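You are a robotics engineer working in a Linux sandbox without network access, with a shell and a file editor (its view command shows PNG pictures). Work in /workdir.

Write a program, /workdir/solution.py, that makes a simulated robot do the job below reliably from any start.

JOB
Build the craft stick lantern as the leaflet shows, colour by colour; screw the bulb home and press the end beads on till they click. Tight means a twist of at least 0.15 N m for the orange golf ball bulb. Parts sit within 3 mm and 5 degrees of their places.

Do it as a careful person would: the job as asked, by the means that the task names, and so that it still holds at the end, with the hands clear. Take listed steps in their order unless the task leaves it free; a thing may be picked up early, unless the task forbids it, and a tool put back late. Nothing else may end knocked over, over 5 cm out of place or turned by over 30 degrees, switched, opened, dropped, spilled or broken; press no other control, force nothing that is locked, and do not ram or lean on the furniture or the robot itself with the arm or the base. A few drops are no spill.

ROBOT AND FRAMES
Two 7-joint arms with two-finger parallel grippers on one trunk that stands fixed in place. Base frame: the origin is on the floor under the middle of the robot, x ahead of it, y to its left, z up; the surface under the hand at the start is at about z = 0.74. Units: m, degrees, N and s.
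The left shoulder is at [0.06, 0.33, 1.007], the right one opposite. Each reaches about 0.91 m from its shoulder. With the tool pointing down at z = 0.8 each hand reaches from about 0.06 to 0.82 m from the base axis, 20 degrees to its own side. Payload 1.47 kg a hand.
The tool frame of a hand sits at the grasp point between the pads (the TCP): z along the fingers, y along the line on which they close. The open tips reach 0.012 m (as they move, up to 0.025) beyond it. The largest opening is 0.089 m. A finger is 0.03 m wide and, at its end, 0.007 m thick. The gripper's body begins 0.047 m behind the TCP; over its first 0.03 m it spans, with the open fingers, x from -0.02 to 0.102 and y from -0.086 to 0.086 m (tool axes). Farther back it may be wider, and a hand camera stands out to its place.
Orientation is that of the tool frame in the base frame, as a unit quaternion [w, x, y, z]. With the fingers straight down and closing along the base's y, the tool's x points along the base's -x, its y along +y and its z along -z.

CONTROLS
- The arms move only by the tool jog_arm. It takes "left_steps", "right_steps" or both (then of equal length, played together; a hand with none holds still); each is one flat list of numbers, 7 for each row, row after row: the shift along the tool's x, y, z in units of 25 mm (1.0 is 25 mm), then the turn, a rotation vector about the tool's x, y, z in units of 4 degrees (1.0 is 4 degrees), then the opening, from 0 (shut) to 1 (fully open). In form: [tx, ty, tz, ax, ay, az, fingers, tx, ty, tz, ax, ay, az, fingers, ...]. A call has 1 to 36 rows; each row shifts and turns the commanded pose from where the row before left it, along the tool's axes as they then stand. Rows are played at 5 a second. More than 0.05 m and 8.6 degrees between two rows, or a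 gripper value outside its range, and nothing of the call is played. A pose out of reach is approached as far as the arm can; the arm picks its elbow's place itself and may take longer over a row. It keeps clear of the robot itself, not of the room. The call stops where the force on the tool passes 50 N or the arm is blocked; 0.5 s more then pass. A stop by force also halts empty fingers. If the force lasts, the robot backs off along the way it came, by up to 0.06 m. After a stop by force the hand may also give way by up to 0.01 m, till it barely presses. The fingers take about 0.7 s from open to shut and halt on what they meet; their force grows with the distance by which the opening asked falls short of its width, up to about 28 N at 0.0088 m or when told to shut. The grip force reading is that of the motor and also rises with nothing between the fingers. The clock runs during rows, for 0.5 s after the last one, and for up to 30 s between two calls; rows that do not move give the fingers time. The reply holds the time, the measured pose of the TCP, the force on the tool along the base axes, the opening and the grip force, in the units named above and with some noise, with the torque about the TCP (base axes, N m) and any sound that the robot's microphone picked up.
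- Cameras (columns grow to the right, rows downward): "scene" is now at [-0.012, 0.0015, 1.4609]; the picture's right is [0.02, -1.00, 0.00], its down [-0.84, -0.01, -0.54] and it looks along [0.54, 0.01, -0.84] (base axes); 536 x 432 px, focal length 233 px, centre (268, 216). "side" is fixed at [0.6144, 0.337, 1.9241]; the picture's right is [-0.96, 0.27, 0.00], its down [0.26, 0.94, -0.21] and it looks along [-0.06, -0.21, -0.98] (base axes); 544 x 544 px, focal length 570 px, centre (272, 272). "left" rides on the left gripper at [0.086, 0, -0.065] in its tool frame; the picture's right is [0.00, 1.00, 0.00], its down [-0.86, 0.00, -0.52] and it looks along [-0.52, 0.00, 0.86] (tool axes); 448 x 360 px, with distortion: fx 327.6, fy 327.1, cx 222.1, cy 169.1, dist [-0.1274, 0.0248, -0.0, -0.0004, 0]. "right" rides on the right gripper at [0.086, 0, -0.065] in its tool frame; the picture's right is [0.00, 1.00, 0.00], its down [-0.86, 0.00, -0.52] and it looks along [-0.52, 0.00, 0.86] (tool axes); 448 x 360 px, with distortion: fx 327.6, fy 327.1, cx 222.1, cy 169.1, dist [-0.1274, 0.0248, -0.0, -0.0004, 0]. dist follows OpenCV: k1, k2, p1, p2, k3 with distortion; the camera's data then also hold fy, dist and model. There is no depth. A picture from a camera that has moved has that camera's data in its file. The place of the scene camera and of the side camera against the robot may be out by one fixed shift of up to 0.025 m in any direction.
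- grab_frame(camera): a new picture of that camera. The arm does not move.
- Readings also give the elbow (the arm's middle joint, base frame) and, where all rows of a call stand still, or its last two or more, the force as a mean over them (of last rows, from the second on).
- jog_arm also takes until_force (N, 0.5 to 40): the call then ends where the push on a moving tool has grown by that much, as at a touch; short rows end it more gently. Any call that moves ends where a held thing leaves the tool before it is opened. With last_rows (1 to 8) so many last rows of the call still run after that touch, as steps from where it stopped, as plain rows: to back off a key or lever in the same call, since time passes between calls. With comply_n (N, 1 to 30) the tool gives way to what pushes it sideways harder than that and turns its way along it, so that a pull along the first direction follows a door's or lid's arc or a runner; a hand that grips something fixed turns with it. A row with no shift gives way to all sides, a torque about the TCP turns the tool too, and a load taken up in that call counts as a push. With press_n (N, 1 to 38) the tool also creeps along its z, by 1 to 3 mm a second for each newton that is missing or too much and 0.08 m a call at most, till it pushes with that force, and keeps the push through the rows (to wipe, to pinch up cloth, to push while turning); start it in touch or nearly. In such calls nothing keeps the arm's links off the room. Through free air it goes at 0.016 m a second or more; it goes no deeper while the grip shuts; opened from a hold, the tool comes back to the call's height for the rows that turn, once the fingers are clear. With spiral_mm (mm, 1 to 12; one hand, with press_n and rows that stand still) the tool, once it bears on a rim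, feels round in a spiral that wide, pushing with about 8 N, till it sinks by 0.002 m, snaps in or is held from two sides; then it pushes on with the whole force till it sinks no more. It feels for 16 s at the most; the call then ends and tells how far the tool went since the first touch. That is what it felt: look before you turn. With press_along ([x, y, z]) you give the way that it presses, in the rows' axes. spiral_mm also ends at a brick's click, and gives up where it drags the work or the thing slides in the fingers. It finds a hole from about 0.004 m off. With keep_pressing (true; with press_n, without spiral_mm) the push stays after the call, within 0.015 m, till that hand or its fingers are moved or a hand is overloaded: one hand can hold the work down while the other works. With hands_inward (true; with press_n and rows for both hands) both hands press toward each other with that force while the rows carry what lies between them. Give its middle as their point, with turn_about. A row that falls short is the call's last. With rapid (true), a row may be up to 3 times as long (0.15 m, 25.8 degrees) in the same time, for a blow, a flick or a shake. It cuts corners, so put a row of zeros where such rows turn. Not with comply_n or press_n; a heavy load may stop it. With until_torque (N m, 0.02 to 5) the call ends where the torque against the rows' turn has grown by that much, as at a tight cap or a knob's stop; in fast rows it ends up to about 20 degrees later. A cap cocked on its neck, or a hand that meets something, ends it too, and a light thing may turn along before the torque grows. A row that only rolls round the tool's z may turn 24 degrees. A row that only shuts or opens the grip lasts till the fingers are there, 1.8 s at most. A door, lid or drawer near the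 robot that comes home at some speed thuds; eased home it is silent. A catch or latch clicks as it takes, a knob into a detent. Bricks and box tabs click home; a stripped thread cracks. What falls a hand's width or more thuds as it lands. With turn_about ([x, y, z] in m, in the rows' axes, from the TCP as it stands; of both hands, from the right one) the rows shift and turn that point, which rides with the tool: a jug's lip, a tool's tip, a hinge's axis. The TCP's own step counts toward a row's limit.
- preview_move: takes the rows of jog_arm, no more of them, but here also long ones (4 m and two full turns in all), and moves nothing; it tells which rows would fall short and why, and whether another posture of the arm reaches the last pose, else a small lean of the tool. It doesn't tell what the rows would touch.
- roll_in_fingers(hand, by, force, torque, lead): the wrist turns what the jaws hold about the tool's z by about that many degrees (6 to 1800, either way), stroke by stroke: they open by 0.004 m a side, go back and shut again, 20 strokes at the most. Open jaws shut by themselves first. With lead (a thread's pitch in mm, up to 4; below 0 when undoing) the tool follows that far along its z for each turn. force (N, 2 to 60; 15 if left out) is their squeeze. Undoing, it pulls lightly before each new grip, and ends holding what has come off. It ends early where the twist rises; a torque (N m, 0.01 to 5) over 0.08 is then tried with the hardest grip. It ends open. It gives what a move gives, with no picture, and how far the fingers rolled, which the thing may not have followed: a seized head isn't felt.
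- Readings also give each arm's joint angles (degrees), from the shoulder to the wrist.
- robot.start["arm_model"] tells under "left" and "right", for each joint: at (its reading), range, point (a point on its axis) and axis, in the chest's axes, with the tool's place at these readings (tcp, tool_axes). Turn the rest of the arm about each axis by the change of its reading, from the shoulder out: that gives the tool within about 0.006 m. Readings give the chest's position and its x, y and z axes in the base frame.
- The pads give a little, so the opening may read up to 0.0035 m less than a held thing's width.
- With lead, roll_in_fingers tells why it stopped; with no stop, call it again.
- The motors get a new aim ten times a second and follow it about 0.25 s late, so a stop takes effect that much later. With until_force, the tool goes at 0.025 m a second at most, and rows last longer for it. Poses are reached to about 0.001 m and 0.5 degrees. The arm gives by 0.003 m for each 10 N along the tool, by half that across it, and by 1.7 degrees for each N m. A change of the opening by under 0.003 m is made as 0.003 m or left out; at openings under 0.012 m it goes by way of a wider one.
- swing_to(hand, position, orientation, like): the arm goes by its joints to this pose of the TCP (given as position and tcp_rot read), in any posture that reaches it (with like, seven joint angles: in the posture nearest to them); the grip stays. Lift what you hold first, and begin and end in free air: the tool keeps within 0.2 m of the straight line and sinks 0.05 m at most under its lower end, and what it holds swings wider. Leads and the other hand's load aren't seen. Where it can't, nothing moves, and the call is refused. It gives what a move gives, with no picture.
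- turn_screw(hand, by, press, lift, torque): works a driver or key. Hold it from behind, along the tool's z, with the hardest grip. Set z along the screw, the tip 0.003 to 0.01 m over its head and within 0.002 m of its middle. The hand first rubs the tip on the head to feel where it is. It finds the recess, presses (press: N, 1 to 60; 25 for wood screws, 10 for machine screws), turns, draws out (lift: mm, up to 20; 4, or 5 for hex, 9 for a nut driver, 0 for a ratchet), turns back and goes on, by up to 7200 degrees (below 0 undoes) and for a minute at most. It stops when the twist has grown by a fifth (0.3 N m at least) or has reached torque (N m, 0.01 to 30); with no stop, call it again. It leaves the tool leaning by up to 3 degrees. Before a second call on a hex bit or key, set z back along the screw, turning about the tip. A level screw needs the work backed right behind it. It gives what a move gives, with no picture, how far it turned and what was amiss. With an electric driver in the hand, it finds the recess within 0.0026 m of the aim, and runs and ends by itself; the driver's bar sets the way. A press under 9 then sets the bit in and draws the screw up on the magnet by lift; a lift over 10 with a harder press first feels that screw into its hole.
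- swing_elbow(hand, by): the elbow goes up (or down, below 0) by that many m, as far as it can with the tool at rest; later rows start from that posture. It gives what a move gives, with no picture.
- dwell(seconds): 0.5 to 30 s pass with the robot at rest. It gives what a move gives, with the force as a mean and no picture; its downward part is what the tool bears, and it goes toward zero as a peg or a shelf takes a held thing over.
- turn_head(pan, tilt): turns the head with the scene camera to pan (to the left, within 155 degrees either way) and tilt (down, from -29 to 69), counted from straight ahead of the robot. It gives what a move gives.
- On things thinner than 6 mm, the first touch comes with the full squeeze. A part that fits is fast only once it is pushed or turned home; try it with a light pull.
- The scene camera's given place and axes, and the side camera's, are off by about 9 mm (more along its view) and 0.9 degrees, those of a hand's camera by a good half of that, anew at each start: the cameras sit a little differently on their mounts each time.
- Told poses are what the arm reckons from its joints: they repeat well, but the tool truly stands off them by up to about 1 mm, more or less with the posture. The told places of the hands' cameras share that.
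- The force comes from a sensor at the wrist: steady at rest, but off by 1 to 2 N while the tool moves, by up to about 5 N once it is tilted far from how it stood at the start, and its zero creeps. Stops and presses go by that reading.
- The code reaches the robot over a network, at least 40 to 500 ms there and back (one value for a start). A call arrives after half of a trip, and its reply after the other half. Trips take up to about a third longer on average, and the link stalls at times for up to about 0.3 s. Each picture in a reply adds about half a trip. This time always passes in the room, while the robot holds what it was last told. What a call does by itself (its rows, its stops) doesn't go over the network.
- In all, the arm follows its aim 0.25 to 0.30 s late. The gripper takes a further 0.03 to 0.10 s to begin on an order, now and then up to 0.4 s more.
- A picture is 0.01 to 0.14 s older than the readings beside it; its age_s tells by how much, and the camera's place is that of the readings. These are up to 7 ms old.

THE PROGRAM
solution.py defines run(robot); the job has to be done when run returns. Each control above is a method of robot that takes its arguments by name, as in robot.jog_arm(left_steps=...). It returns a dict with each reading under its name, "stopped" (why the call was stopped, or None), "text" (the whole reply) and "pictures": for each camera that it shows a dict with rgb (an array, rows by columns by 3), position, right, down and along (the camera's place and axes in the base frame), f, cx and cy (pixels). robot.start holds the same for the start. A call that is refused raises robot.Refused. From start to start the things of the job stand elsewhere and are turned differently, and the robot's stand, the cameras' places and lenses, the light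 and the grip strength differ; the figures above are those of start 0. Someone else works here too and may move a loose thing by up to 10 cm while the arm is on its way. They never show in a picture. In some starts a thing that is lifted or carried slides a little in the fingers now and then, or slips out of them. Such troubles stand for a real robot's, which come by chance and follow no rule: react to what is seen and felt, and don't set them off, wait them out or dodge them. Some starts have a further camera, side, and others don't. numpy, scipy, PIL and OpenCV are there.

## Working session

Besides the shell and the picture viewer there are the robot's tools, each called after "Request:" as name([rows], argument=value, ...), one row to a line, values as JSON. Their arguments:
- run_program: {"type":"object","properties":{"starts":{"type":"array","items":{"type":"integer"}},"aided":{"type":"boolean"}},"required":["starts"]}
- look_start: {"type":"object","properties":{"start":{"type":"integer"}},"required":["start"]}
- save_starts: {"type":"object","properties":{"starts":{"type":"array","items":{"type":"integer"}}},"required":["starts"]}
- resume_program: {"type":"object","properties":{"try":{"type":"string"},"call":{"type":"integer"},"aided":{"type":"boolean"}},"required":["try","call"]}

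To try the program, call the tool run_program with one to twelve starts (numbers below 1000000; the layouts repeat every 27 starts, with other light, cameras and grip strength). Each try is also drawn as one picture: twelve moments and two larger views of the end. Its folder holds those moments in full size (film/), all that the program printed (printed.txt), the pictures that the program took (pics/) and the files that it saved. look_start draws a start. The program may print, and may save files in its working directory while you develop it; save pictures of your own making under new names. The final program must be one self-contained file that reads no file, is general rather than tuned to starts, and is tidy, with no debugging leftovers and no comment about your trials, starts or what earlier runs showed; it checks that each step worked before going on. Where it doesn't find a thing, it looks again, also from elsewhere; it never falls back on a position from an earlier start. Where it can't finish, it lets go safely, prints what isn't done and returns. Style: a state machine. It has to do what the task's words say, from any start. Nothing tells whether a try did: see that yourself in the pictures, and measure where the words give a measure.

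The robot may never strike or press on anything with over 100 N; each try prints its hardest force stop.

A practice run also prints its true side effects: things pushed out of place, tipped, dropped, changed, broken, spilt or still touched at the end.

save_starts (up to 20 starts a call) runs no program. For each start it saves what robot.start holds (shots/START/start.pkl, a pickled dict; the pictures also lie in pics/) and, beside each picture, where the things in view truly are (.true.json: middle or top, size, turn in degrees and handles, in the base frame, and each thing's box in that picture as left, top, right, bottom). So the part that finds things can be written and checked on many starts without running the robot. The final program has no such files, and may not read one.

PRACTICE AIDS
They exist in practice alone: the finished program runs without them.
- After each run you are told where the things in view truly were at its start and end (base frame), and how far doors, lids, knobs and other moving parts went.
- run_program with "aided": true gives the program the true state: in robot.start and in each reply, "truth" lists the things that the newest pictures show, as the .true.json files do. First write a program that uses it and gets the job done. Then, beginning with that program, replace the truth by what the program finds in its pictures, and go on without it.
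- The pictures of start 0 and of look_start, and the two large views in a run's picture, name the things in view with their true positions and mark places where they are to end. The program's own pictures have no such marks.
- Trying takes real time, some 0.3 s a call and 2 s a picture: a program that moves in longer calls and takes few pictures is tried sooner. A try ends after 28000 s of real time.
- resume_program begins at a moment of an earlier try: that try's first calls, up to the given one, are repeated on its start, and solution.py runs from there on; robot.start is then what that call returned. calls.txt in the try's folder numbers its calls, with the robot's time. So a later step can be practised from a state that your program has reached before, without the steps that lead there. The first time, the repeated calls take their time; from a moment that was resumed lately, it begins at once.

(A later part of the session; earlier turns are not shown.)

```bash
cd /workdir && cat src/j_job.py
```

```text
# ---------------------------------------------------------------- the job

LAYERS = ("green", "yellow", "red", "green", "yellow", "red")
BULB_SET_IN, BULB_HOME = 0.0625, 0.056    # the height of its tip over the base's foot
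THREAD_LEAD = 3.6
TIGHT = 0.15
HARDEST_PUSH = 43
SIDEWAYS_GIVE = 0.0003    # m for each newton
DIRECT = 9             # a route that costs less needs no second thought
CRAMPED = 60           # one that costs more is not worth a try
TRIES = 14             # for each part


def leaflet_steps():
    """(kind, places in the base's axes), in the leaflet's order."""
    steps = [(BULB, [shift(z=BULB_SET_IN)])]
    for k, colour in enumerate(LAYERS):
        across = turn("z", 0 if k % 2 else 90)
        steps.append((SLATS[colour], [across @ shift(0, y, PLATE_TOP + k * LAYER) for y in (-PITCH, PITCH)]))
    top = PLATE_TOP + len(LAYERS) * LAYER
    return steps + [(FRAME, [shift(z=top)]), (BEAD, [shift(x, y, top + 0.017) for x, y in CORNERS])]


def view_pose(target, distance, yaw, pitch):
    """The pose of a hand whose camera looks at the target from that distance."""
    T = hand_down((0, 0, 0), yaw, pitch)
    return pose(np.array(target) - apply(T @ MOUNT, (0, 0, distance))) @ T


class Job:
    """A state machine: each state is a method that does its work and returns the next state."""

    def __init__(self, robot):
        self.world = World()
        self.crew = Crew(robot, self.world)
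        self.steps = leaflet_steps()
        self.shots = []           # the pictures that the present state relies on
        self.routes = self.part = self.arm = self.choice = None
        self.place = None         # where a part is being mounted, in the base's axes
        self.tries = 0
        self.failed = []          # grasps that came to nothing

    def run(self):
        state = self.survey
        while state:
            try:
                state = state()
            except Trouble as trouble:
                print(f"{state.__name__}: {trouble}")
                self.tries += 1
                state = None if state == self.stop else self.recover
            if self.tries > TRIES and state:
                state = self.stop

    @property
    def kind(self):
        return self.steps[0][0]

    # ------------------------------------------------------------ getting to know the table

    def survey(self):
        """Finds the base, the leaflet and the parts, and how each hand's camera sits."""
        world, crew = self.world, self.crew
        for arm in sorted(crew.arms, key=lambda arm: arm.side * arm.aim[1, 3]):
            crew.park(arm)
        overview = self.sight_base()
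        x, y = world.base[:2, 3]
        shots = self.survey_side(crew.right)
        overview.remount(crew.right.mount_error)
        for back, apart_by in ((0.5, 0.03), (0.56, 0.04), (0.46, 0.02)):
            pair = [crew.look_from(crew.right, view_pose((0.9, y - 0.28 + side * apart_by, world.table + 0.11), back, 0, 70))
                    for side in (1, -1)]
            world.leaflet = find_leaflet(pair, world.table)
            if world.leaflet:
                break
        centre = np.array([x, y, world.table + 0.1])
        close = [crew.look_at(centre, 0.27)]
        close.append(crew.look_at(centre, 0.27, close))
        rough = world.find_base(close[0])
        fit = rough and Fit(close, base_model(), rough.pose, (0.004, 0.004, 0.01, 0.1, 0.1, 2))
        if not fit or fit.share("post") < 0.5:
            raise Trouble("the base does not show from close by")
        world.base, world.table = fit.pose, fit.pose[2, 3]
        shots += [overview, crew.look_from(crew.right, view_pose((0.79, y + 0.03, world.table), 0.42, 25, 42))]
        for shot in shots + close + self.survey_side(crew.left):
            world.observe(shot)
        world.surveyed = True
        self.orient_lantern()
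        return self.choose

    def sight_base(self):
        for x, y in ((0.53, 0), (0.53, -0.2), (0.53, 0.2), (0.7, 0), (0.4, 0)):
            shot = self.crew.look_from(self.crew.right, view_pose((x, y, self.world.table), 0.47, 25, 28))
            guesses = plate_spots(shot, self.world.table)
            fits = [Fit([shot], base_model(), T, (0.01, 0.01, 0.01, 1, 1, 4), (10, 7, 5, 3, 2)) for T in guesses]
            for fit in fits:
                if fit.support > 0.5 and fit.seen > 150:
                    self.world.base = fit.pose
                    return shot
        raise Trouble("the base is nowhere to be seen")

    def survey_side(self, arm):
        """Pictures of the slats on one side from several directions; they also calibrate that hand's camera."""
        table = self.world.table
        target = self.world.base[:3, 3] + (0.08, 0.3 * arm.side, 0.01)
        views = [(-0.02, 0.46, 0, 31), (0.06, 0.34, 0, 45), (0, 0.3, 90, 0), (0, 0.3, -90, 0),
                 (0, 0.32, 45, 15), (0, 0.32, -45, 15), (-0.05, 0.3, 0, 5)]
        shots, sightings = [], []
        for ahead, distance, yaw, pitch in views:
            tool = view_pose(target + (ahead, 0, 0), distance, yaw, pitch)
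            if not np.isfinite(arm.kin.solve([tool])[1][0]):
                continue
            shots.append(self.crew.look_from(arm, tool))
            fits = [fit for kind in SLATS.values() for fit in kind.find(shots[-1], table)]
            sightings += [(shots[-1], fit.pose) for fit in fits if fit.share("hole") > 0.6]
            error = calibrate(sightings) if len(shots) >= 4 else None
            if error is not None:
                arm.mount_error = error
                for shot in shots:
                    shot.remount(error)
                return shots
        raise Trouble(f"too few slats show to calibrate the {arm.name} camera")

    def orient_lantern(self):
        """The base looks the same from four sides: take the one from which the frame goes on best."""
        def cost(base):
            routes = Routes(self.world, self.crew.arms, *self.steps[-2], base)
            regrasped = REGRASP + 3 + min(costs.min() for costs in routes.to_go.values())
            return min([regrasped] + [routes.pick(part).cost for part in self.world.parts if part.kind is FRAME])

        self.world.base = min((self.world.base, self.world.base @ turn("z", 90)), key=cost)

    # ------------------------------------------------------------ fetching a part

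    def plan(self):
        self.routes = self.routes or Routes(self.world, self.crew.arms, *self.steps[0])
        self.routes.terrain = Terrain(self.world)
        return self.routes

    def choose(self):
        """Takes on the handiest part for the present step."""
        if not self.steps:
            return self.stop
        parts = [part for part in self.world.parts if part.kind is self.kind]
        if not parts:
            return self.search
        routes = self.plan()
        self.part = min(parts, key=lambda part: routes.pick(part, self.failed).cost) if parts[1:] else parts[0]
        return self.inspect

    def search(self):
        """Looks over the table, from where the part was last known outward, and then again from elsewhere."""
        world = self.world
        spots = [np.array([x, world.base[1, 3] + y, world.table])
                 for x in (0.36, 0.58, 0.8) for y in (-0.5, -0.25, 0, 0.25, 0.45)]
        last = np.append(self.part.middle[:2], world.table) if self.part else world.base[:3, 3]
        spots = [last] + sorted(spots, key=lambda spot: norm(spot - last))
        seen = [[] for _ in spots]
        for n, (distance, (spot, earlier)) in enumerate(product((0.36, 0.3, 0.3), zip(spots, seen))):
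            try:
                earlier.append(self.crew.look_at(spot, distance, earlier))
            except OutOfReach:
                continue
            world.observe(earlier[-1])
            loose = sum(part.kind is self.kind for part in world.parts)
            if loose and (n > 2 or world.accounts_for(self.kind)):
                return self.choose
        print(f"No {self.kind.name} is to be found.")
        return self.stop

    def inspect(self):
        """Close looks from several sides tell just how the part lies."""
        world, part, self.shots = self.world, self.part, []
        while len(self.shots) < (3 if part.kind.round or part.pose[2, 2] < 0.9 else 2):
            shot = self.crew.look_at(part.middle, 0.19 + 0.4 * part.kind.size, self.shots)
            world.observe(shot)
            if part not in world.parts:
                self.tries += 0.5
                return self.choose
            self.shots.append(shot.without(world.lantern_in_place()))
        fit = part.identify(self.shots, world.table)
        if not part.kind.believes(fit):
            world.parts.remove(part)
            raise Trouble(f"the pictures of the {part.kind.name} do not agree")
        part.pose = fit.pose
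        return self.pick

    def still_there(self, arm):
        """Whether the part lies where it did; the new picture then adds to its pose."""
        part, kind = self.part, self.part.kind
        shot = self.crew.look(arm)
        fit = kind.fit([shot], part.pose)
        moved = apply(fit.pose, kind.anchor) - part.middle
        if fit.share(kind.colour) < 0.5 or norm(np.cross(moved, unit(part.middle - shot.eye))) > 0.004:
            return False
        self.shots.append(shot)
        part.pose = kind.fit(self.shots, part.pose).pose
        return True

    def pick(self):
        """Takes the part so that it can go on its way to its place."""
        part, routes = self.part, self.plan()
        if part.kind is not self.kind:
            return self.clear_away
        choice = routes.pick(part, self.failed)
        if choice.cost > DIRECT:
            routes.deepen()
            choice = routes.pick(part, self.failed)
        if choice.cost + 15 * len(self.failed) > CRAMPED:
            return self.clear_away
        self.take(choice)
        self.crew.look_in_hand(self.arm)
        return self.route

    def clear_away(self):
        """The part lies in a tight spot: it, or a part next to it, is taken anyhow and laid aside."""
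        near = [part for part in self.world.parts if part.distance(self.part) < 0.025]
        choices = [Routes(self.world, self.crew.arms, part.kind, []).pick(part, self.failed) for part in near]
        choice, part = min(zip(choices, near), key=lambda pair: pair[0].cost + 5 * (pair[1] is not self.part))
        self.tries += 1
        if not np.isfinite(choice.cost):
            self.tries += 2
            raise Trouble(f"there is no way to take the {self.part.kind.name}")
        if part is not self.part:
            self.part = part
            return self.inspect
        self.take(choice)
        self.failed = []
        return self.lay_aside

    def take(self, choice):
        crew, part, kind = self.crew, self.part, self.part.kind
        arm, planned = choice.arm, part.middle
        self.arm = arm
        crew.travel(arm, lifted(choice.tool, HOVER))
        arm.grip(choice.opening)
        there = self.still_there(arm)
        if there:
            self.failed.append(choice.tool)
            tool = pose(part.middle - planned) @ choice.tool
            arm.go(lifted(tool, HOVER - 0.012))
            arm.go(tool, step=0.005, until_force=4)
            there = self.still_there(arm)
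            self.failed.pop()
        if not there:
            raise Trouble(f"the {kind.name} is not where it was")
        arm.grasp = choice.grasp
        arm.grip(0)
        if not crew.gripping(arm):
            self.failed.append(choice.tool)
            arm.grip(choice.opening)
            raise Trouble(f"the fingers did not close on the {kind.name} as they should")
        meant = choice.tool @ inv(choice.grasp.tool)
        twin = min(kind.twins(part.pose, 3), key=lambda T: apart(T, meant)[1])
        arm.held = Part(kind, inv(arm.tool) @ twin)
        self.world.parts.remove(part)
        crew.rise(arm)

    def route(self):
        """Decides what the hand does with the part that it holds."""
        arm, routes = self.arm, self.plan()
        grasp = arm.grasp._replace(tool=inv(arm.held.pose))
        options = [(routes.mount(arm, grasp), self.mount)]
        if options[0][0].cost > DIRECT:
            routes.deepen()
            options += [(routes.set_down(arm, grasp), self.set_down),
                        (routes.hand_over(arm, self.crew.other(arm), grasp), self.hand_over)]
        self.choice, state = min(options, key=lambda option: option[0].cost)
        return state if np.isfinite(self.choice.cost) else self.lay_aside

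    def set_down(self):
        """Puts the part down in a way from which it can be taken better."""
        crew, arm, choice = self.crew, self.arm, self.choice
        crew.travel(arm, lifted(choice.tool, HOVER - 0.01))
        arm.move(choice.tool, step=0.004, until_force=3)
        self.part = Part(arm.held.kind, choice.goal)
        self.world.parts.append(self.part)
        crew.let_go(arm, choice.opening)
        crew.rise(arm)
        self.tries += 1
        return self.inspect

    def lay_aside(self):
        """Puts down what a hand holds, however it hangs there."""
        crew, arm, world = self.crew, self.arm, self.world
        terrain, kind = Terrain(world), arm.held.kind
        spots = terrain.benches(min(kind.size / 2 + 0.03, 0.09), world.base[:3, 3], [arm.kin.shoulder] * 2)
        spots = spots or [np.append(self.part.middle[:2], world.table)]
        fingers, hull = hand_points(round(arm.grasp.width, 3))[0], apply(arm.held.pose, kind.hull)
        tools, cost = [], []
        for spot, yaw, pitch in product(spots, range(0, 360, 30), range(-10, 41, 10)):
            T = hand_down((0, 0, 0), yaw, pitch)
            middle, lowest = apply(T, arm.held.middle), apply(T, fingers)[:, 2].min()
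            tools.append(pose(spot - (*middle[:2], lowest - 0.002)) @ T)
            cost.append(100 * (middle[2] - apply(T, hull)[:, 2].min()))
        tools, rise = np.array(tools), 0.03 + kind.size / 2
        cost = strain(terrain, arm, tools, cost + crowding(terrain, tools, arm.grasp.width + 0.02)[0], rise)
        tool = cheapest([cost], [arm], tools)[1]
        crew.travel(arm, lifted(tool, rise))
        arm.move(tool, step=0.005, until_force=3)
        self.part = arm.held.moved(arm.tool)
        crew.let_go(arm, arm.grasp.width + 0.02)
        crew.rise(arm)
        self.tries += 1
        return self.search

    def hand_over(self):
        """The other hand takes the slat from its top."""
        crew, giver, choice = self.crew, self.arm, self.choice
        taker, kind = choice.arm, giver.held.kind
        in_part = inv(choice.goal) @ choice.tool
        crew.travel(giver, choice.goal @ inv(giver.held.pose))
        crew.look_in_hand(giver)
        slat = giver.tool @ giver.held.pose
        taker.grip(choice.opening)
        crew.travel(taker, slat @ in_part @ shift(z=-0.12), alone=False)
        hand = [Piece(corners(box)).placed(giver.tool) for box in finger_boxes(giver.gap)]
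        for back in (0.06, 0.03):
            taker.go(slat @ in_part @ shift(z=-back), step=0.015)
            fit = Fit([crew.look(taker).without(hand)], kind.model, slat, kind.slack)
            if fit.share(kind.colour) < 0.5:
                raise Trouble(f"the {taker.name} hand does not see the {kind.name}")
            slat = fit.pose
        taker.go(slat @ in_part, step=0.004, until_force=4)
        taker.grasp = choice.grasp
        taker.grip(0)
        if not crew.gripping(taker):
            taker.grip(choice.opening)
            raise Trouble(f"the {taker.name} hand did not get hold of the {kind.name}")
        taker.held, self.arm = Part(kind, inv(taker.tool) @ slat), taker
        crew.let_go(giver, giver.grasp.width + 0.014)
        giver.go(giver.aim @ shift(z=-0.12), step=0.015)
        crew.park(giver)
        crew.look_in_hand(taker)
        return self.route

    # ------------------------------------------------------------ building

    def mount(self):
        """Brings the held part over its place, measures both, and feels it down."""
        crew, world, arm, goal = self.crew, self.world, self.arm, self.choice.goal
        kind = arm.held.kind
        entry = kind.mouth - goal[2, 3]

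        def tool(height):
            return lifted(world.base @ goal @ inv(arm.held.pose), height)

        lowest = max(0, (self.choice.tool - tool(0))[2, 3])
        middle = pose(world.base[:3, :3] @ (goal[:3, 3] * (-1, -1, 0))) @ tool(entry + 0.025)
        middle = lifted(middle, max(0, Terrain(world).sunk(apply(middle, crew.cloud(arm)), 0.025) + 0.02))
        shots = []
        for stop in [middle] * bool(np.isfinite(arm.kin.solve([middle])[1][0])) + [None]:
            crew.travel(arm, tool(entry + 0.014) if stop is None else stop)
            shots.append(crew.look_in_hand(arm))
            fit = world.fit_base(shots, world.base)
            if fit is None:
                return self.find_lantern
            world.base = fit.pose
        self.place = goal
        arm.go(tool(entry + 0.005), step=0.005, rest=1)
        self.feel_down(arm, entry - lowest)
        crew.let_go(arm, self.choice.opening)
        crew.rise(arm, max(HOVER, entry - lowest + 0.03))
        return self.check

    def feel_down(self, arm, deepest):
        """Lowers the held part to a depth beyond the mouth of its place; if it catches there, feels round for it."""
        kind = arm.held.kind
        started = min(kind.engage, 0.012)

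        def lower(depth, step):
            distance = depth - self.depth()
            return distance < 0.001 or arm.move(lifted(arm.aim, -distance), step=step, until_force=kind.push)

        arm.clicked = False
        lower(started + 0.002, 0.002)
        self.crew.look_in_hand(arm)
        if self.depth() < started - 0.002:
            arm.move(rest=3, press_n=5, spiral_mm=3, press_along=(arm.aim[:3, :3].T @ -UP).tolist())
            self.crew.look_in_hand(arm)
        if self.depth() > started - 0.002:
            lower(deepest, 0.005)
        if self.depth() < kind.engage - 0.003:
            raise Trouble(f"the {kind.name} did not go on")

    def depth(self, T=None):
        """How far the held part (or one at T in the base's axes) is beyond the mouth of its place, at the least."""
        T = inv(self.world.base) @ self.arm.tool @ self.arm.held.pose if T is None else T
        return self.kind.mouth - apply(T, self.kind.joints)[:, 2].max()

    def find_lantern(self):
        """The lantern is not where it was: looks for it from high up."""
        world, shots = self.world, []
        self.tries += 1
        for _ in range(4):
            shots.append(self.crew.look_at(world.base[:3, 3] + 0.08 * UP, 0.4, shots))
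            fit = world.find_base(shots[-1])
            if fit:
                world.base, self.routes = fit.pose, None
                world.observe(shots[-1])
                return self.route if self.arm.held else self.check
        raise Trouble("the lantern is nowhere to be seen")

    def check(self):
        """Looks whether the part sits in its place."""
        world, kind, shots = self.world, self.kind, [self.crew.look(self.arm)]
        for _ in range(3):
            fit = world.fit_base([shot.without(Part(kind, world.base @ self.place).pieces()) for shot in shots], world.base)
            if fit:
                world.base = fit.pose
                seat = world.fit_mounted(shots, kind, self.place)
                if seat is not None and (len(shots) > 1 or seat[2, 3] - self.place[2, 3] < 0.002):
                    break
            shots.append(self.crew.look_at(apply(world.base, self.place[:3, 3]), 0.26, shots))
        else:
            if fit is None:
                return self.find_lantern
            self.part, self.place = Part(kind, world.base @ self.place), None
            raise Trouble(f"the {kind.name} is not in its place")
        self.part = Part(kind, world.base @ seat)
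        if kind is BULB:
            return self.screw
        if kind is BEAD:
            return self.press_bead
        return self.done if seat[2, 3] - self.place[2, 3] < 0.0025 and seat[2, 2] > 0.999 else self.push_down

    def push_down(self):
        """A slat or the frame hangs on its posts: shut fingers push on its middle."""
        top = self.kind.hull[:, 2].max()
        terrain = Terrain(self.world)
        arm, tool = press_pose(terrain, self.crew.arms, apply(self.world.base @ self.place, (0, 0, top + 0.001)), 0)
        self.arm = arm
        arm.grip(0)
        self.crew.travel(arm, lifted(tool, self.depth(self.place) + 0.02))
        arm.move(tool, step=0.004, until_force=10)
        self.crew.rise(arm, self.depth(self.place) + 0.03)
        arm.grip(0.07)
        self.tries += 2
        return self.check

    def screw(self):
        """Turns the bulb in until it is tight, and tries the twist once more."""
        crew, world = self.crew, self.world
        height = (self.part.middle - world.base[:3, 3])[2]
        arm, tool = screwing_pose(Terrain(world), crew.arms, apply(world.base, (0, 0, height)))
        self.arm = arm
        arm.grip(0.062)
        crew.travel(arm, lifted(tool, HOVER))
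        fit = world.fit_base([crew.look(arm).without(self.part.pieces())], world.base)
        if fit is None:
            return self.find_lantern
        tool, world.base = pose(fit.pose[:3, 3] - world.base[:3, 3]) @ tool, fit.pose
        arm.go(lifted(tool, HOVER - 0.01))
        arm.go(tool, step=0.005, until_force=4)
        for _ in range(3):
            reply = arm.call("roll_in_fingers", hand=arm.name, by=1080, lead=THREAD_LEAD, torque=TIGHT + 0.05)
            arm.aim, arm.opening = arm.tool, arm.gap
            if "rose" in reply["text"]:
                break
        twist = self.try_twist(arm)
        arm.grip(0.062)
        crew.rise(arm)
        if twist < TIGHT + 0.02:
            raise Trouble(f"the bulb takes a twist of only {twist:.2f} N m")
        self.place = shift(z=BULB_HOME)
        return self.done

    def try_twist(self, arm):
        """The twist that the bulb takes when it is turned on by a few degrees."""
        arm.grip(0)
        arm.move(rest=2)
        before, twist = arm.read("wrist_torque")[2], 0
        for _ in range(6):
            arm.move(arm.aim @ turn("z", 1.5), rest=1)
            twist = abs(arm.read("wrist_torque")[2] - before)
            if twist > TIGHT + 0.04:
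                break
        return twist

    def press_bead(self):
        """Presses on the bead with shut fingers, harder and harder until it clicks, and keeps the push straight."""
        crew, world = self.crew, self.world
        if self.arm.clicked:
            return self.done
        centre = apply(world.base @ self.place, (0, 0, 0.0095))
        arm, tool = press_pose(Terrain(world), crew.arms, centre, 0.0095)
        self.arm = arm
        arm.grip(0)
        crew.travel(arm, lifted(tool, 0.025))
        arm.clicked = False
        arm.move(rest=2)
        idle = arm.read("contact_force")
        arm.move(lifted(tool, -0.004), step=0.003, until_force=3)
        for _ in range(24):
            force = arm.read("contact_force") - idle
            if arm.clicked or force[2] > HARDEST_PUSH:
                break
            arm.nudge((*(SIDEWAYS_GIVE * force[:2]), -0.002))
        arm.go(lifted(tool, 0.03), step=0.012)
        if not arm.clicked:
            self.tries += 3
            raise Trouble("the bead did not click")
        return self.done

    def done(self):
        kind, places = self.steps[0]
        self.world.built.append(Part(kind, self.place))
        places.pop(int(np.argmin([norm(T[:3, 3] - self.place[:3, 3]) for T in places])))
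        if not places:
            self.steps.pop(0)
        self.routes = self.place = self.part = None
        self.tries, self.failed = 0, []
        return self.choose

    # ------------------------------------------------------------ when things go wrong, and the end

    def recover(self):
        """Draws the hands back, finds out what they still hold, and goes on from there."""
        crew, arm = self.crew, self.arm
        if not self.world.surveyed:
            self.tries += 3
            return self.survey
        out = [hand for hand in crew.arms if not hand.parked]
        if len(out) == 2:
            idle = crew.other(arm)
            idle.move(idle.aim @ shift(z=-0.1), step=0.015)
            crew.park(idle)
        if arm is None or arm.parked:
            return self.check if self.place is not None else self.choose
        if arm.held and arm.gap < arm.grasp.width / 2 - 0.002:
            self.part = arm.held.moved(arm.tool)
            crew.let_go(arm, arm.grasp.width + 0.008)
        depth = Terrain(self.world).sunk(apply(arm.aim, crew.cloud(arm)), 0.012)
        if depth > -0.03:
            arm.move(lifted(arm.aim, min(depth + 0.04, 0.09)), step=0.01)
        if arm.held:
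            self.place = None
            try:
                crew.look_in_hand(arm)
            except Trouble:
                return self.lay_aside
            return self.route
        if self.place is not None:
            return self.check
        arm.grip(0.07)
        self.world.observe(crew.look(arm))
        return self.choose if self.world.accounts_for(self.kind) else self.search

    def stop(self):
        """Empties the hands, takes them out of the way and tells what is left undone."""
        for kind, places in self.steps:
            print(f"Not done: {len(places)} x {kind.name}.")
        if self.arm and self.arm.held:
            self.lay_aside()
        for arm in self.crew.arms:
            self.crew.park(arm)
        if not self.steps:
            print("The lantern is built.")


def run(robot):
    Job(robot).run()
```

```bash
cd /workdir && cat src/c_models.py src/g_world.py src/i_crew.py
```

```text
# ---------------------------------------------------------------- shapes of the kit and of the hand

PITCH = 0.060          # half the distance between two posts
LAYER = 0.015          # height of a slat with its feet
PLATE_TOP = 0.028
SOCKET_TOP = 0.080
POST_TOP = 0.145
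GLOBE = 0.0515         # from the bulb's tip to the middle of its globe
CORNERS = np.array([(1, 1), (-1, 1), (-1, -1), (1, -1)]) * PITCH


class Piece:
    """A convex piece of a model, given by its corner points.

    weight is the say that its outline has in a fit; views is how steeply (the sine) it has to be looked at to show.
    """

    def __init__(self, points, colour="black", weight=1.0, views=(0, 1)):
        self.points, self.colour, self.weight, self.views = np.array(points, float), colour, weight, views
        self.middle = (self.points.min(0) + self.points.max(0)) / 2

    def placed(self, T, share=1.0):
        return Piece(apply(T, self.points), self.colour, self.weight * share, self.views)

    def spans(self, xy):
        return np.all((self.points[:, :2].min(0) < xy) & (xy < self.points[:, :2].max(0)))


def lathe(profile, x=0.0, y=0.0, n=28):
    """Points of a round body from its (radius, height) pairs."""
    a = np.linspace(0, 2 * np.pi, n, endpoint=False)
    return np.vstack([np.column_stack([x + r * np.cos(a), y + r * np.sin(a), np.full(n, z)]) for r, z in profile])


def stick(low, high, half=0.0745, width=0.018):
    ring = [(width / 2, low), (width / 2, high)]
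    return np.vstack([lathe(ring, x=end * (half - width / 2)) for end in (-1, 1)])


def corners(box):
    (x0, x1), (y0, y1), (z0, z1) = box
    return [(x, y, z) for x in (x0, x1) for y in (y0, y1) for z in (z0, z1)]


def foot_pieces(x, y, top):
    return [Piece(lathe([(0.008, 0), (0.008, 0.0125)], x, y), "foot", 0.2),
            Piece(lathe([(0.0036, top + 0.0001)], x, y), "hole", 2.0, (0.4, 1)),
            Piece(lathe([(0.0035, -0.0001)], x, y), "hole", 0.5, (0.4, 1))]


def slat_model(colour):
    """Seen from above, the stick's shaded side hardly shows; seen edge on, all of its thickness does."""
    sticks = [Piece(stick(0.0135, LAYER), colour, 0.5, (0.55, 1)), Piece(stick(0.012, LAYER), colour, 0.5, (0, 0.55))]
    return sticks + foot_pieces(-PITCH, 0, LAYER) + foot_pieces(PITCH, 0, LAYER)


def frame_model():
    pieces = [Piece(stick(0.044, 0.050, 0.075), "cream")]
    for side in (-PITCH, PITCH):
        pieces += [Piece(apply(shift(x=side) @ turn("z", 90), stick(0.013, 0.015)), "cream"),
                   Piece(apply(shift(y=side), stick(0.015, 0.017)), "cream"),
                   Piece(lathe([(0.006, 0.015), (0.006, 0.044)], side), "foot", 0.3)]
    return pieces + [piece for x, y in CORNERS for piece in foot_pieces(x, y, 0.017)]


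def bulb_model():
    a = np.radians(np.linspace(-20, 90, 13))
    globe = list(zip(0.0222 * np.cos(a), GLOBE + 0.0222 * np.sin(a)))
    return [Piece(lathe([(0.005, 0.0005), (0.011, 0.005)]), "black", 0.1),
            Piece(lathe([(0.0127, 0.005), (0.0127, 0.0245)]), "metal", 0.5),
            Piece(lathe([(0.0126, 0.0245)] + globe, n=40), "orange")]


def bead_model():
    profile = [(0.0079, 0), (0.0092, 0.003), (0.0093, 0.012), (0.0083, 0.0149), (0.0045, 0.0173), (0.001, 0.018)]
    return [Piece(lathe(profile), "blue")]


def base_model(stacked=(PLATE_TOP,) * 4):
    """The base; of each post only what stands out above the height to which it is stacked."""
    square = (-0.08, 0.08), (-0.08, 0.08)
    pieces = [Piece(corners((*square, (0.002, PLATE_TOP - 0.001))), "rim", 0.1),
              Piece(corners((*square, (PLATE_TOP - 0.001, PLATE_TOP - 0.001))), "brown", 0.3),
              Piece(lathe([(0.030, PLATE_TOP), (0.030, 0.046), (0.026, 0.050)]), "china", 0.3),
              Piece(lathe([(0.021, 0.050), (0.021, SOCKET_TOP)]), "white", 0.3),
              Piece(lathe([(0.0152, SOCKET_TOP + 0.0001)]), "hole", 0.5)]
    for (x, y), height in zip(CORNERS, stacked):
        if height < POST_TOP:
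            shaft = [(0.0029, height), (0.0029, POST_TOP - 0.0013), (0.0017, POST_TOP)]
            pieces.append(Piece(lathe(shaft, x, y, 16), "post", 2.0))
    return pieces


def tip_reach(gap):
    """How far the fingertips stand beyond the TCP; they swing on links."""
    return 0.012 + 0.055 * (np.sqrt(1 - ((gap / 2 - 0.009) / 0.055) ** 2) - 0.7644)


def finger_boxes(gap):
    g, tip = gap / 2, tip_reach(gap)
    half = [((-0.015, 0.015), (g, g + 0.007), (tip - 0.010, tip)),
            ((-0.016, 0.016), (g, g + 0.012), (tip - 0.045, tip - 0.010)),
            ((-0.012, 0.012), (g, g + 0.026), (tip - 0.062, tip - 0.045))]
    return half + [(x, (-y[1], -y[0]), z) for x, y, z in half]


def body_boxes(gap):
    """Knuckles, gripper body, wrist and camera."""
    return [((-0.014, 0.014), (-gap / 2 - 0.045, gap / 2 + 0.045), (-0.062, -0.038)),
            ((-0.025, 0.025), (-0.05, 0.05), (-0.07, -0.047)),
            ((-0.038, 0.038), (-0.05, 0.05), (-0.16, -0.07)),
            ((-0.056, -0.038), (-0.02, 0.02), (-0.112, -0.073)),
            ((-0.05, 0.05), (-0.05, 0.05), (-0.3, -0.16)),
            ((0.068, 0.102), (-0.015, 0.015), (-0.085, -0.048)),
            ((0.038, 0.095), (-0.015, 0.015), (-0.16, -0.085))]


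def shell(boxes, spacing):
    """Points all over the faces of boxes."""
    points = []
    for box in boxes:
        axes = [np.linspace(low, high, int(np.ceil((high - low) / spacing)) + 1) for low, high in box]
        lattice = np.stack(np.meshgrid(*axes), -1).reshape(-1, 3)
        points.append(lattice[np.isclose(lattice[..., None], box).any((1, 2))])
    return np.vstack(points)


@lru_cache
def hand_points(gap):
    """Points on the fingers and on the rest of the hand."""
    return shell(finger_boxes(gap), 0.008), shell(body_boxes(gap), 0.018)


# ---------------------------------------------------------------- what is where

WALLS = (0.56, 0.63)   # the hands keep within this, ahead of the lantern and to its left
ORIGIN, GRID = np.array([0.1, -0.8]), (550, 800)
CELLS = ORIGIN + CELL * np.moveaxis(np.indices(GRID), 0, -1)
KINDS = (*SLATS.values(), FRAME, BULB, BEAD)


def disc(radius):
    size = 2 * int(round(radius / CELL)) + 1
    return cv2.getStructuringElement(cv2.MORPH_ELLIPSE, (size, size))


def heights(pieces):
    """A map of the pieces' tops."""
    tops = np.zeros(GRID, np.float32)
    for piece in sorted(pieces, key=lambda piece: piece.points[:, 2].max()):
        outline = cv2.convexHull(np.round((piece.points[:, 1::-1] - ORIGIN[::-1]) / CELL * 16).astype(np.int32))
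        cv2.fillConvexPoly(tops, outline, float(piece.points[:, 2].max()), shift=4)
    return tops


class World:
    """All that the pictures have told: the ground, the leaflet, the loose parts and the lantern."""

    def __init__(self):
        self.table = TABLE
        self.leaflet = None
        self.base = None
        self.built = []           # in the base's axes
        self.parts = []
        self.surveyed = False
        self.votes = np.zeros((3, *GRID), np.float32)    # bare table, board, something else

    def lantern(self):
        """The lantern as built so far, in the base's axes."""
        pieces = [piece for part in self.built for piece in part.pieces(0.2)
                  if piece.colour not in ("hole", "metal", "black")]
        stacked = [max([PLATE_TOP] + [piece.points[:, 2].max() for piece in pieces if piece.spans(corner)])
                   for corner in CORNERS]
        return base_model(stacked) + pieces

    def lantern_in_place(self):
        return [] if self.base is None else [piece.placed(self.base) for piece in self.lantern()]

    def fit_base(self, shots, guess, slack=0.003, reaches=(6, 4, 3, 2.5, 2)):
        """The lantern fitted from a guess, or None if its posts don't show there."""
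        level = pose((*guess[:2, 3], self.table)) @ turn("z", heading(guess[:3, 0]))
        fit = Fit(shots, self.lantern(), level, (slack, slack, 0.001, 0.1, 0.1, 600 * slack), reaches)
        return fit if fit.support > 0.45 and fit.share("post", 1) > 0.5 else None

    def fit_mounted(self, shots, kind, place):
        """The pose (in the base's axes) of a part at its place or higher on its posts, or None."""
        above = [piece for piece in self.lantern_in_place() if piece.colour in ("post", "orange")]
        shots = shots if kind.round else [shot.without(above, 3) for shot in shots]
        slack = (0.003, 0.003, 0.004, 5, 5, 1) if kind is BULB else (0.001, 0.001, 0.004, 2, 3, 1)
        fit = Fit(shots, kind.model, self.base @ place, slack)
        if fit.share(kind.colour) < 0.75:
            tilts = (0,) if kind.round else (0, -6, 6)
            guesses = [place @ shift(z=z) @ turn("y", tilt) for tilt in tilts
                       for z in np.arange(0, kind.mouth - place[2, 3] - 0.002, 0.006)]
            fit = max((Fit(shots, kind.model, self.base @ T, slack) for T in guesses), key=lambda fit: fit.score)
        seat = inv(self.base) @ fit.pose
        return seat if fit.share(kind.colour) > 0.55 and norm((seat - place)[:2, 3]) < 0.005 else None

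    def find_base(self, shot):
        """Looks for the lantern anywhere in a picture."""
        guesses = plate_spots(shot, self.table)
        if self.built:
            globe = self.table + self.built[0].middle[2]
            guesses += [pose(point) @ turn("z", yaw) for point in round_blobs(shot, "bright orange", 0.0225, globe)
                        for yaw in range(0, 90, 9)]
        if self.base is not None:
            turns = [wrap(heading(T[:3, 0]) - heading(self.base[:3, 0]), 90) for T in guesses]
            guesses = [self.base] + [pose(T[:3, 3], self.base[:3, :3]) @ turn("z", a) for T, a in zip(guesses, turns)]
        fits = [self.fit_base([shot], T, 0.008, (10, 7, 5, 3, 2.5, 2)) for T in guesses]
        return max((fit for fit in fits if fit and fit.seen > 150), key=lambda fit: fit.score, default=None)

    def behind_leaflet(self, points):
        sheet, width, _ = self.leaflet
        foot = frame_from(sheet[:3, 3], UP, sheet[:3, 0])
        local = apply(inv(foot), points)
        return np.where(np.abs(local[..., 0]) < width / 2, local[..., 1], -1)

    def observe(self, shot):
        """Brings the loose parts and the ground up to date with a picture."""
        shot = shot.without(self.lantern_in_place(), 9)
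        for part in list(self.parts):
            if shot.shows(apply(part.pose, part.kind.hull)).mean() > 0.8:
                fit = part.kind.fit([shot], part.pose)
                if part.pose[2, 2] < 0.9 or not part.kind.believes(fit):
                    fit = part.identify([shot], self.table)
                if part.kind.believes(fit):
                    part.pose = fit.pose
                else:
                    self.parts.remove(part)
        for kind in KINDS:
            if sum(part.kind is kind for part in self.built) < kind.count:
                for fit in kind.find(shot.without(self.loose_pieces()), self.table):
                    self.add(Part(kind, fit.pose))
        self.paint(shot.without(self.loose_pieces()))
        self.votes[2][cv2.dilate(heights(self.loose_pieces()), disc(0.005)) > 0] = 0

    def accounts_for(self, kind):
        return sum(part.kind is kind for part in self.built + self.parts) >= kind.count

    def loose_pieces(self):
        return [piece for part in self.parts for piece in part.pieces()]

    def add(self, part):
        same = any(other.kind is part.kind and norm(other.middle - part.middle) < 0.012 for other in self.parts)
        printed = self.leaflet and self.behind_leaflet(part.middle) > 0.005
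        if not same and not printed and -0.01 < part.middle[2] - self.table < 0.09:
            self.parts.append(part)

    def paint(self, shot):
        low, high = (np.clip((shot.eye[:2] + d - ORIGIN) / CELL, 0, GRID).astype(int) for d in (-0.36, 0.36))
        box = np.s_[low[0]:high[0], low[1]:high[1]]
        points = np.dstack([CELLS[box], np.full(CELLS[box].shape[:2], self.table + BOARD)])
        seen, pixels = shot.shows(points), shot.project(points)
        weight = seen * (shot.eye[2] - self.table) ** 2 / norm(points - shot.eye) ** 4
        colours = shot.colours
        for votes, image in zip(self.votes, (colours["grey"], colours["board"],
                                             colours["coloured"] * (1 - colours["board"]))):
            votes[box] = votes[box] * (1 - 0.3 * seen) + weight * sample(image.astype(np.float32), pixels)


class Terrain:
    """The world as a map of heights."""

    def __init__(self, world):
        self.table = world.table
        votes = np.stack([cv2.blur(layer, (3, 3)) for layer in world.votes])
        self.seen = votes.sum(0) > 0.5
        other = self.seen & (votes.argmax(0) == 2)
        self.other = cv2.morphologyEx(other.astype(np.uint8), cv2.MORPH_OPEN, disc(0.002)) > 0
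        nearest = ndimage.distance_transform_edt(~self.seen | other, return_distances=False, return_indices=True)
        board = (votes[1] > votes[0])[tuple(nearest)].astype(np.uint8)
        self.board = cv2.morphologyEx(board, cv2.MORPH_OPEN, disc(0.012)) > 0
        self.floor = (self.table + BOARD * self.board).astype(np.float32)
        self.height = np.maximum(self.floor, heights(world.loose_pieces() + world.lantern_in_place()))
        if not world.surveyed:
            self.height[:] = self.table + POST_TOP + np.clip(CELLS[..., 0] - 0.8, 0, 0.15)
        if world.base is not None:
            self.height[np.any(CELLS - world.base[:2, 3] > WALLS, -1)] = 2.0
        if world.leaflet:
            sheet, _, top = world.leaflet
            depth = world.behind_leaflet(np.dstack([CELLS, self.floor]))
            slope = np.minimum(depth / norm(sheet[:2, 1]), top) * sheet[2, 1]
            self.height = np.maximum(self.height, self.table + slope.astype(np.float32))
        self.doubt = cv2.dilate(self.other.astype(np.float32), disc(0.004)) * (self.table + 0.045)
        self.maps = {}

    def grown(self, margin):
        """The heights with everything wider by the margin; wide margins take in the things of unknown shape."""
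        if margin not in self.maps:
            surface = np.maximum(self.height, self.doubt) if margin > 0.02 else self.height
            self.maps[margin] = cv2.dilate(surface, disc(margin))
        return self.maps[margin]

    @staticmethod
    def under(surface, points):
        """How far under a map's surface the points are."""
        cells = np.clip(np.rint((points[..., :2] - ORIGIN.astype(np.float32)) / CELL).astype(np.int32), 0,
                        np.array(GRID, np.int32) - 1)
        return surface[cells[..., 0], cells[..., 1]] - points[..., 2]

    def sunk(self, points, margin):
        """How far each cloud of points has to rise to be clear of things that are wider by the margin."""
        return self.under(self.grown(margin), points).max(-1)

    def benches(self, radius, lantern, shoulders):
        """Free and level places round the lantern to put a part down, within easy reach."""
        edge = cv2.morphologyEx(self.board.astype(np.uint8), cv2.MORPH_GRADIENT, disc(0.002)) > 0
        room = ndimage.distance_transform_edt(self.seen & ~self.other & ~edge & (self.height <= self.floor)) * CELL
        near_work = np.all(np.abs(CELLS - lantern[:2]) < (0.16, 0.33), -1)
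        off = [np.abs(norm(CELLS - shoulder[:2]) - 0.56) for shoulder in shoulders]
        spots = []
        for awkward in off + off + [np.maximum(*off)]:
            merit = np.where(near_work & (room > radius), np.minimum(room, 0.11) - 0.5 * awkward, -np.inf)
            for spot in spots:
                merit[norm(CELLS - spot[:2]) < 0.07] = -np.inf
            cell = np.unravel_index(merit.argmax(), GRID)
            if np.isfinite(merit[cell]):
                spots.append(np.append(CELLS[cell], self.floor[cell]))
        return spots


# ---------------------------------------------------------------- moving about and looking

class Crew:
    """Both arms at work in the world: one is out while the other waits high up on its own side."""

    def __init__(self, robot, world):
        self.robot, self.world = robot, world
        self.left, self.right = self.arms = [Arm(robot, name) for name in ("left", "right")]

    def other(self, arm):
        return self.left if arm is self.right else self.right

    @staticmethod
    def cloud(arm):
        """Points on the hand and on what it holds."""
        gap = arm.grasp.width if arm.held else arm.opening
        return np.vstack([*hand_points(round(gap, 3))] + ([apply(arm.held.pose, arm.held.kind.hull)] if arm.held else []))

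    def travel(self, arm, goal, alone=True):
        """Takes the hand to the goal, clear of everything known."""
        if alone:
            self.park(self.other(arm))
        terrain, cloud = Terrain(self.world), self.cloud(arm)
        distance, degrees = apart(arm.aim, goal)
        line = [pose(p, T[:3, :3]) for p in np.linspace(arm.aim[:3, 3], goal[:3, 3], 12) for T in (arm.aim, goal)]
        arm.parked = False
        if distance > 0.12 or degrees > 8 or terrain.sunk(spread(line, cloud), 0.004).max() > -0.002:
            first, second, posture = path(terrain, arm, goal, cloud)
            arm.go(first)
            arm.swing(second, posture)
        arm.go(goal, step=0.02)

    def park(self, arm):
        if not arm.parked:
            self.travel(arm, parking(arm.side), alone=False)
            arm.parked = True

    def rise(self, arm, height=HOVER):
        """Straight up, as far as the arm reaches."""
        goals = [lifted(arm.aim, part * height) for part in (1, 0.7, 0.4)]
        reachable = [T for T, cost in zip(goals, arm.kin.solve(goals)[1]) if np.isfinite(cost)]
        arm.go((reachable or goals)[0], step=0.012)

    def look(self, arm):
        arm.settle()
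        picture = self.robot.grab_frame(camera=arm.name)["pictures"][arm.name]
        return Shot(picture, arm.tool[:3, 3], arm.gap, arm.mount_error)

    def look_from(self, arm, tool):
        self.travel(arm, tool)
        return self.look(arm)

    def look_at(self, target, distance, earlier=()):
        """A picture of the target by whichever empty hand has the better view."""
        arms = [arm for arm in self.arms if not arm.held]
        arm, tool = viewpoint(Terrain(self.world), arms, target, distance, earlier)
        arm.grip(max(arm.opening, 0.07))
        return self.look_from(arm, tool)

    @staticmethod
    def gripping(arm):
        return -0.0045 < arm.gap - arm.grasp.width < 0.003

    def look_in_hand(self, arm):
        """Measures how the held part sits in the fingers; gives the picture of all else."""
        shot, kind = self.look(arm), arm.held.kind
        if arm.gap < arm.grasp.width / 2 - 0.002:
            raise Trouble(f"the {kind.name} is not in the fingers")
        fit = Fit([shot], kind.model, shot.tool @ arm.held.pose, kind.slack_in_hand)
        if fit.support < 0.8:
            pads = shift(z=tip_reach(arm.grasp.width) - 0.01)
            slides = [pads @ shift(x, 0, z) @ turn("y", angle) @ inv(pads) for x in (0, -0.007, 0.007)
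                      for z in (0, 0.005) for angle in (0, -7, 7, -15, 15, -25, 25, -40, 40, -60, 60)]
            others = (Fit([shot], kind.model, shot.tool @ slide @ arm.held.pose, kind.slack_in_hand) for slide in slides)
            better = max(others, key=lambda other: other.score)
            fit = better if better.score > 1.15 * fit.score else fit
        if fit.share(kind.colour) < 0.5:
            raise Trouble(f"the {kind.name} does not show in the fingers")
        arm.held.pose = inv(shot.tool) @ fit.pose
        return shot.without(arm.held.moved(shot.tool).pieces())

    def let_go(self, arm, opening):
        arm.grip(opening)
        arm.held = None
```

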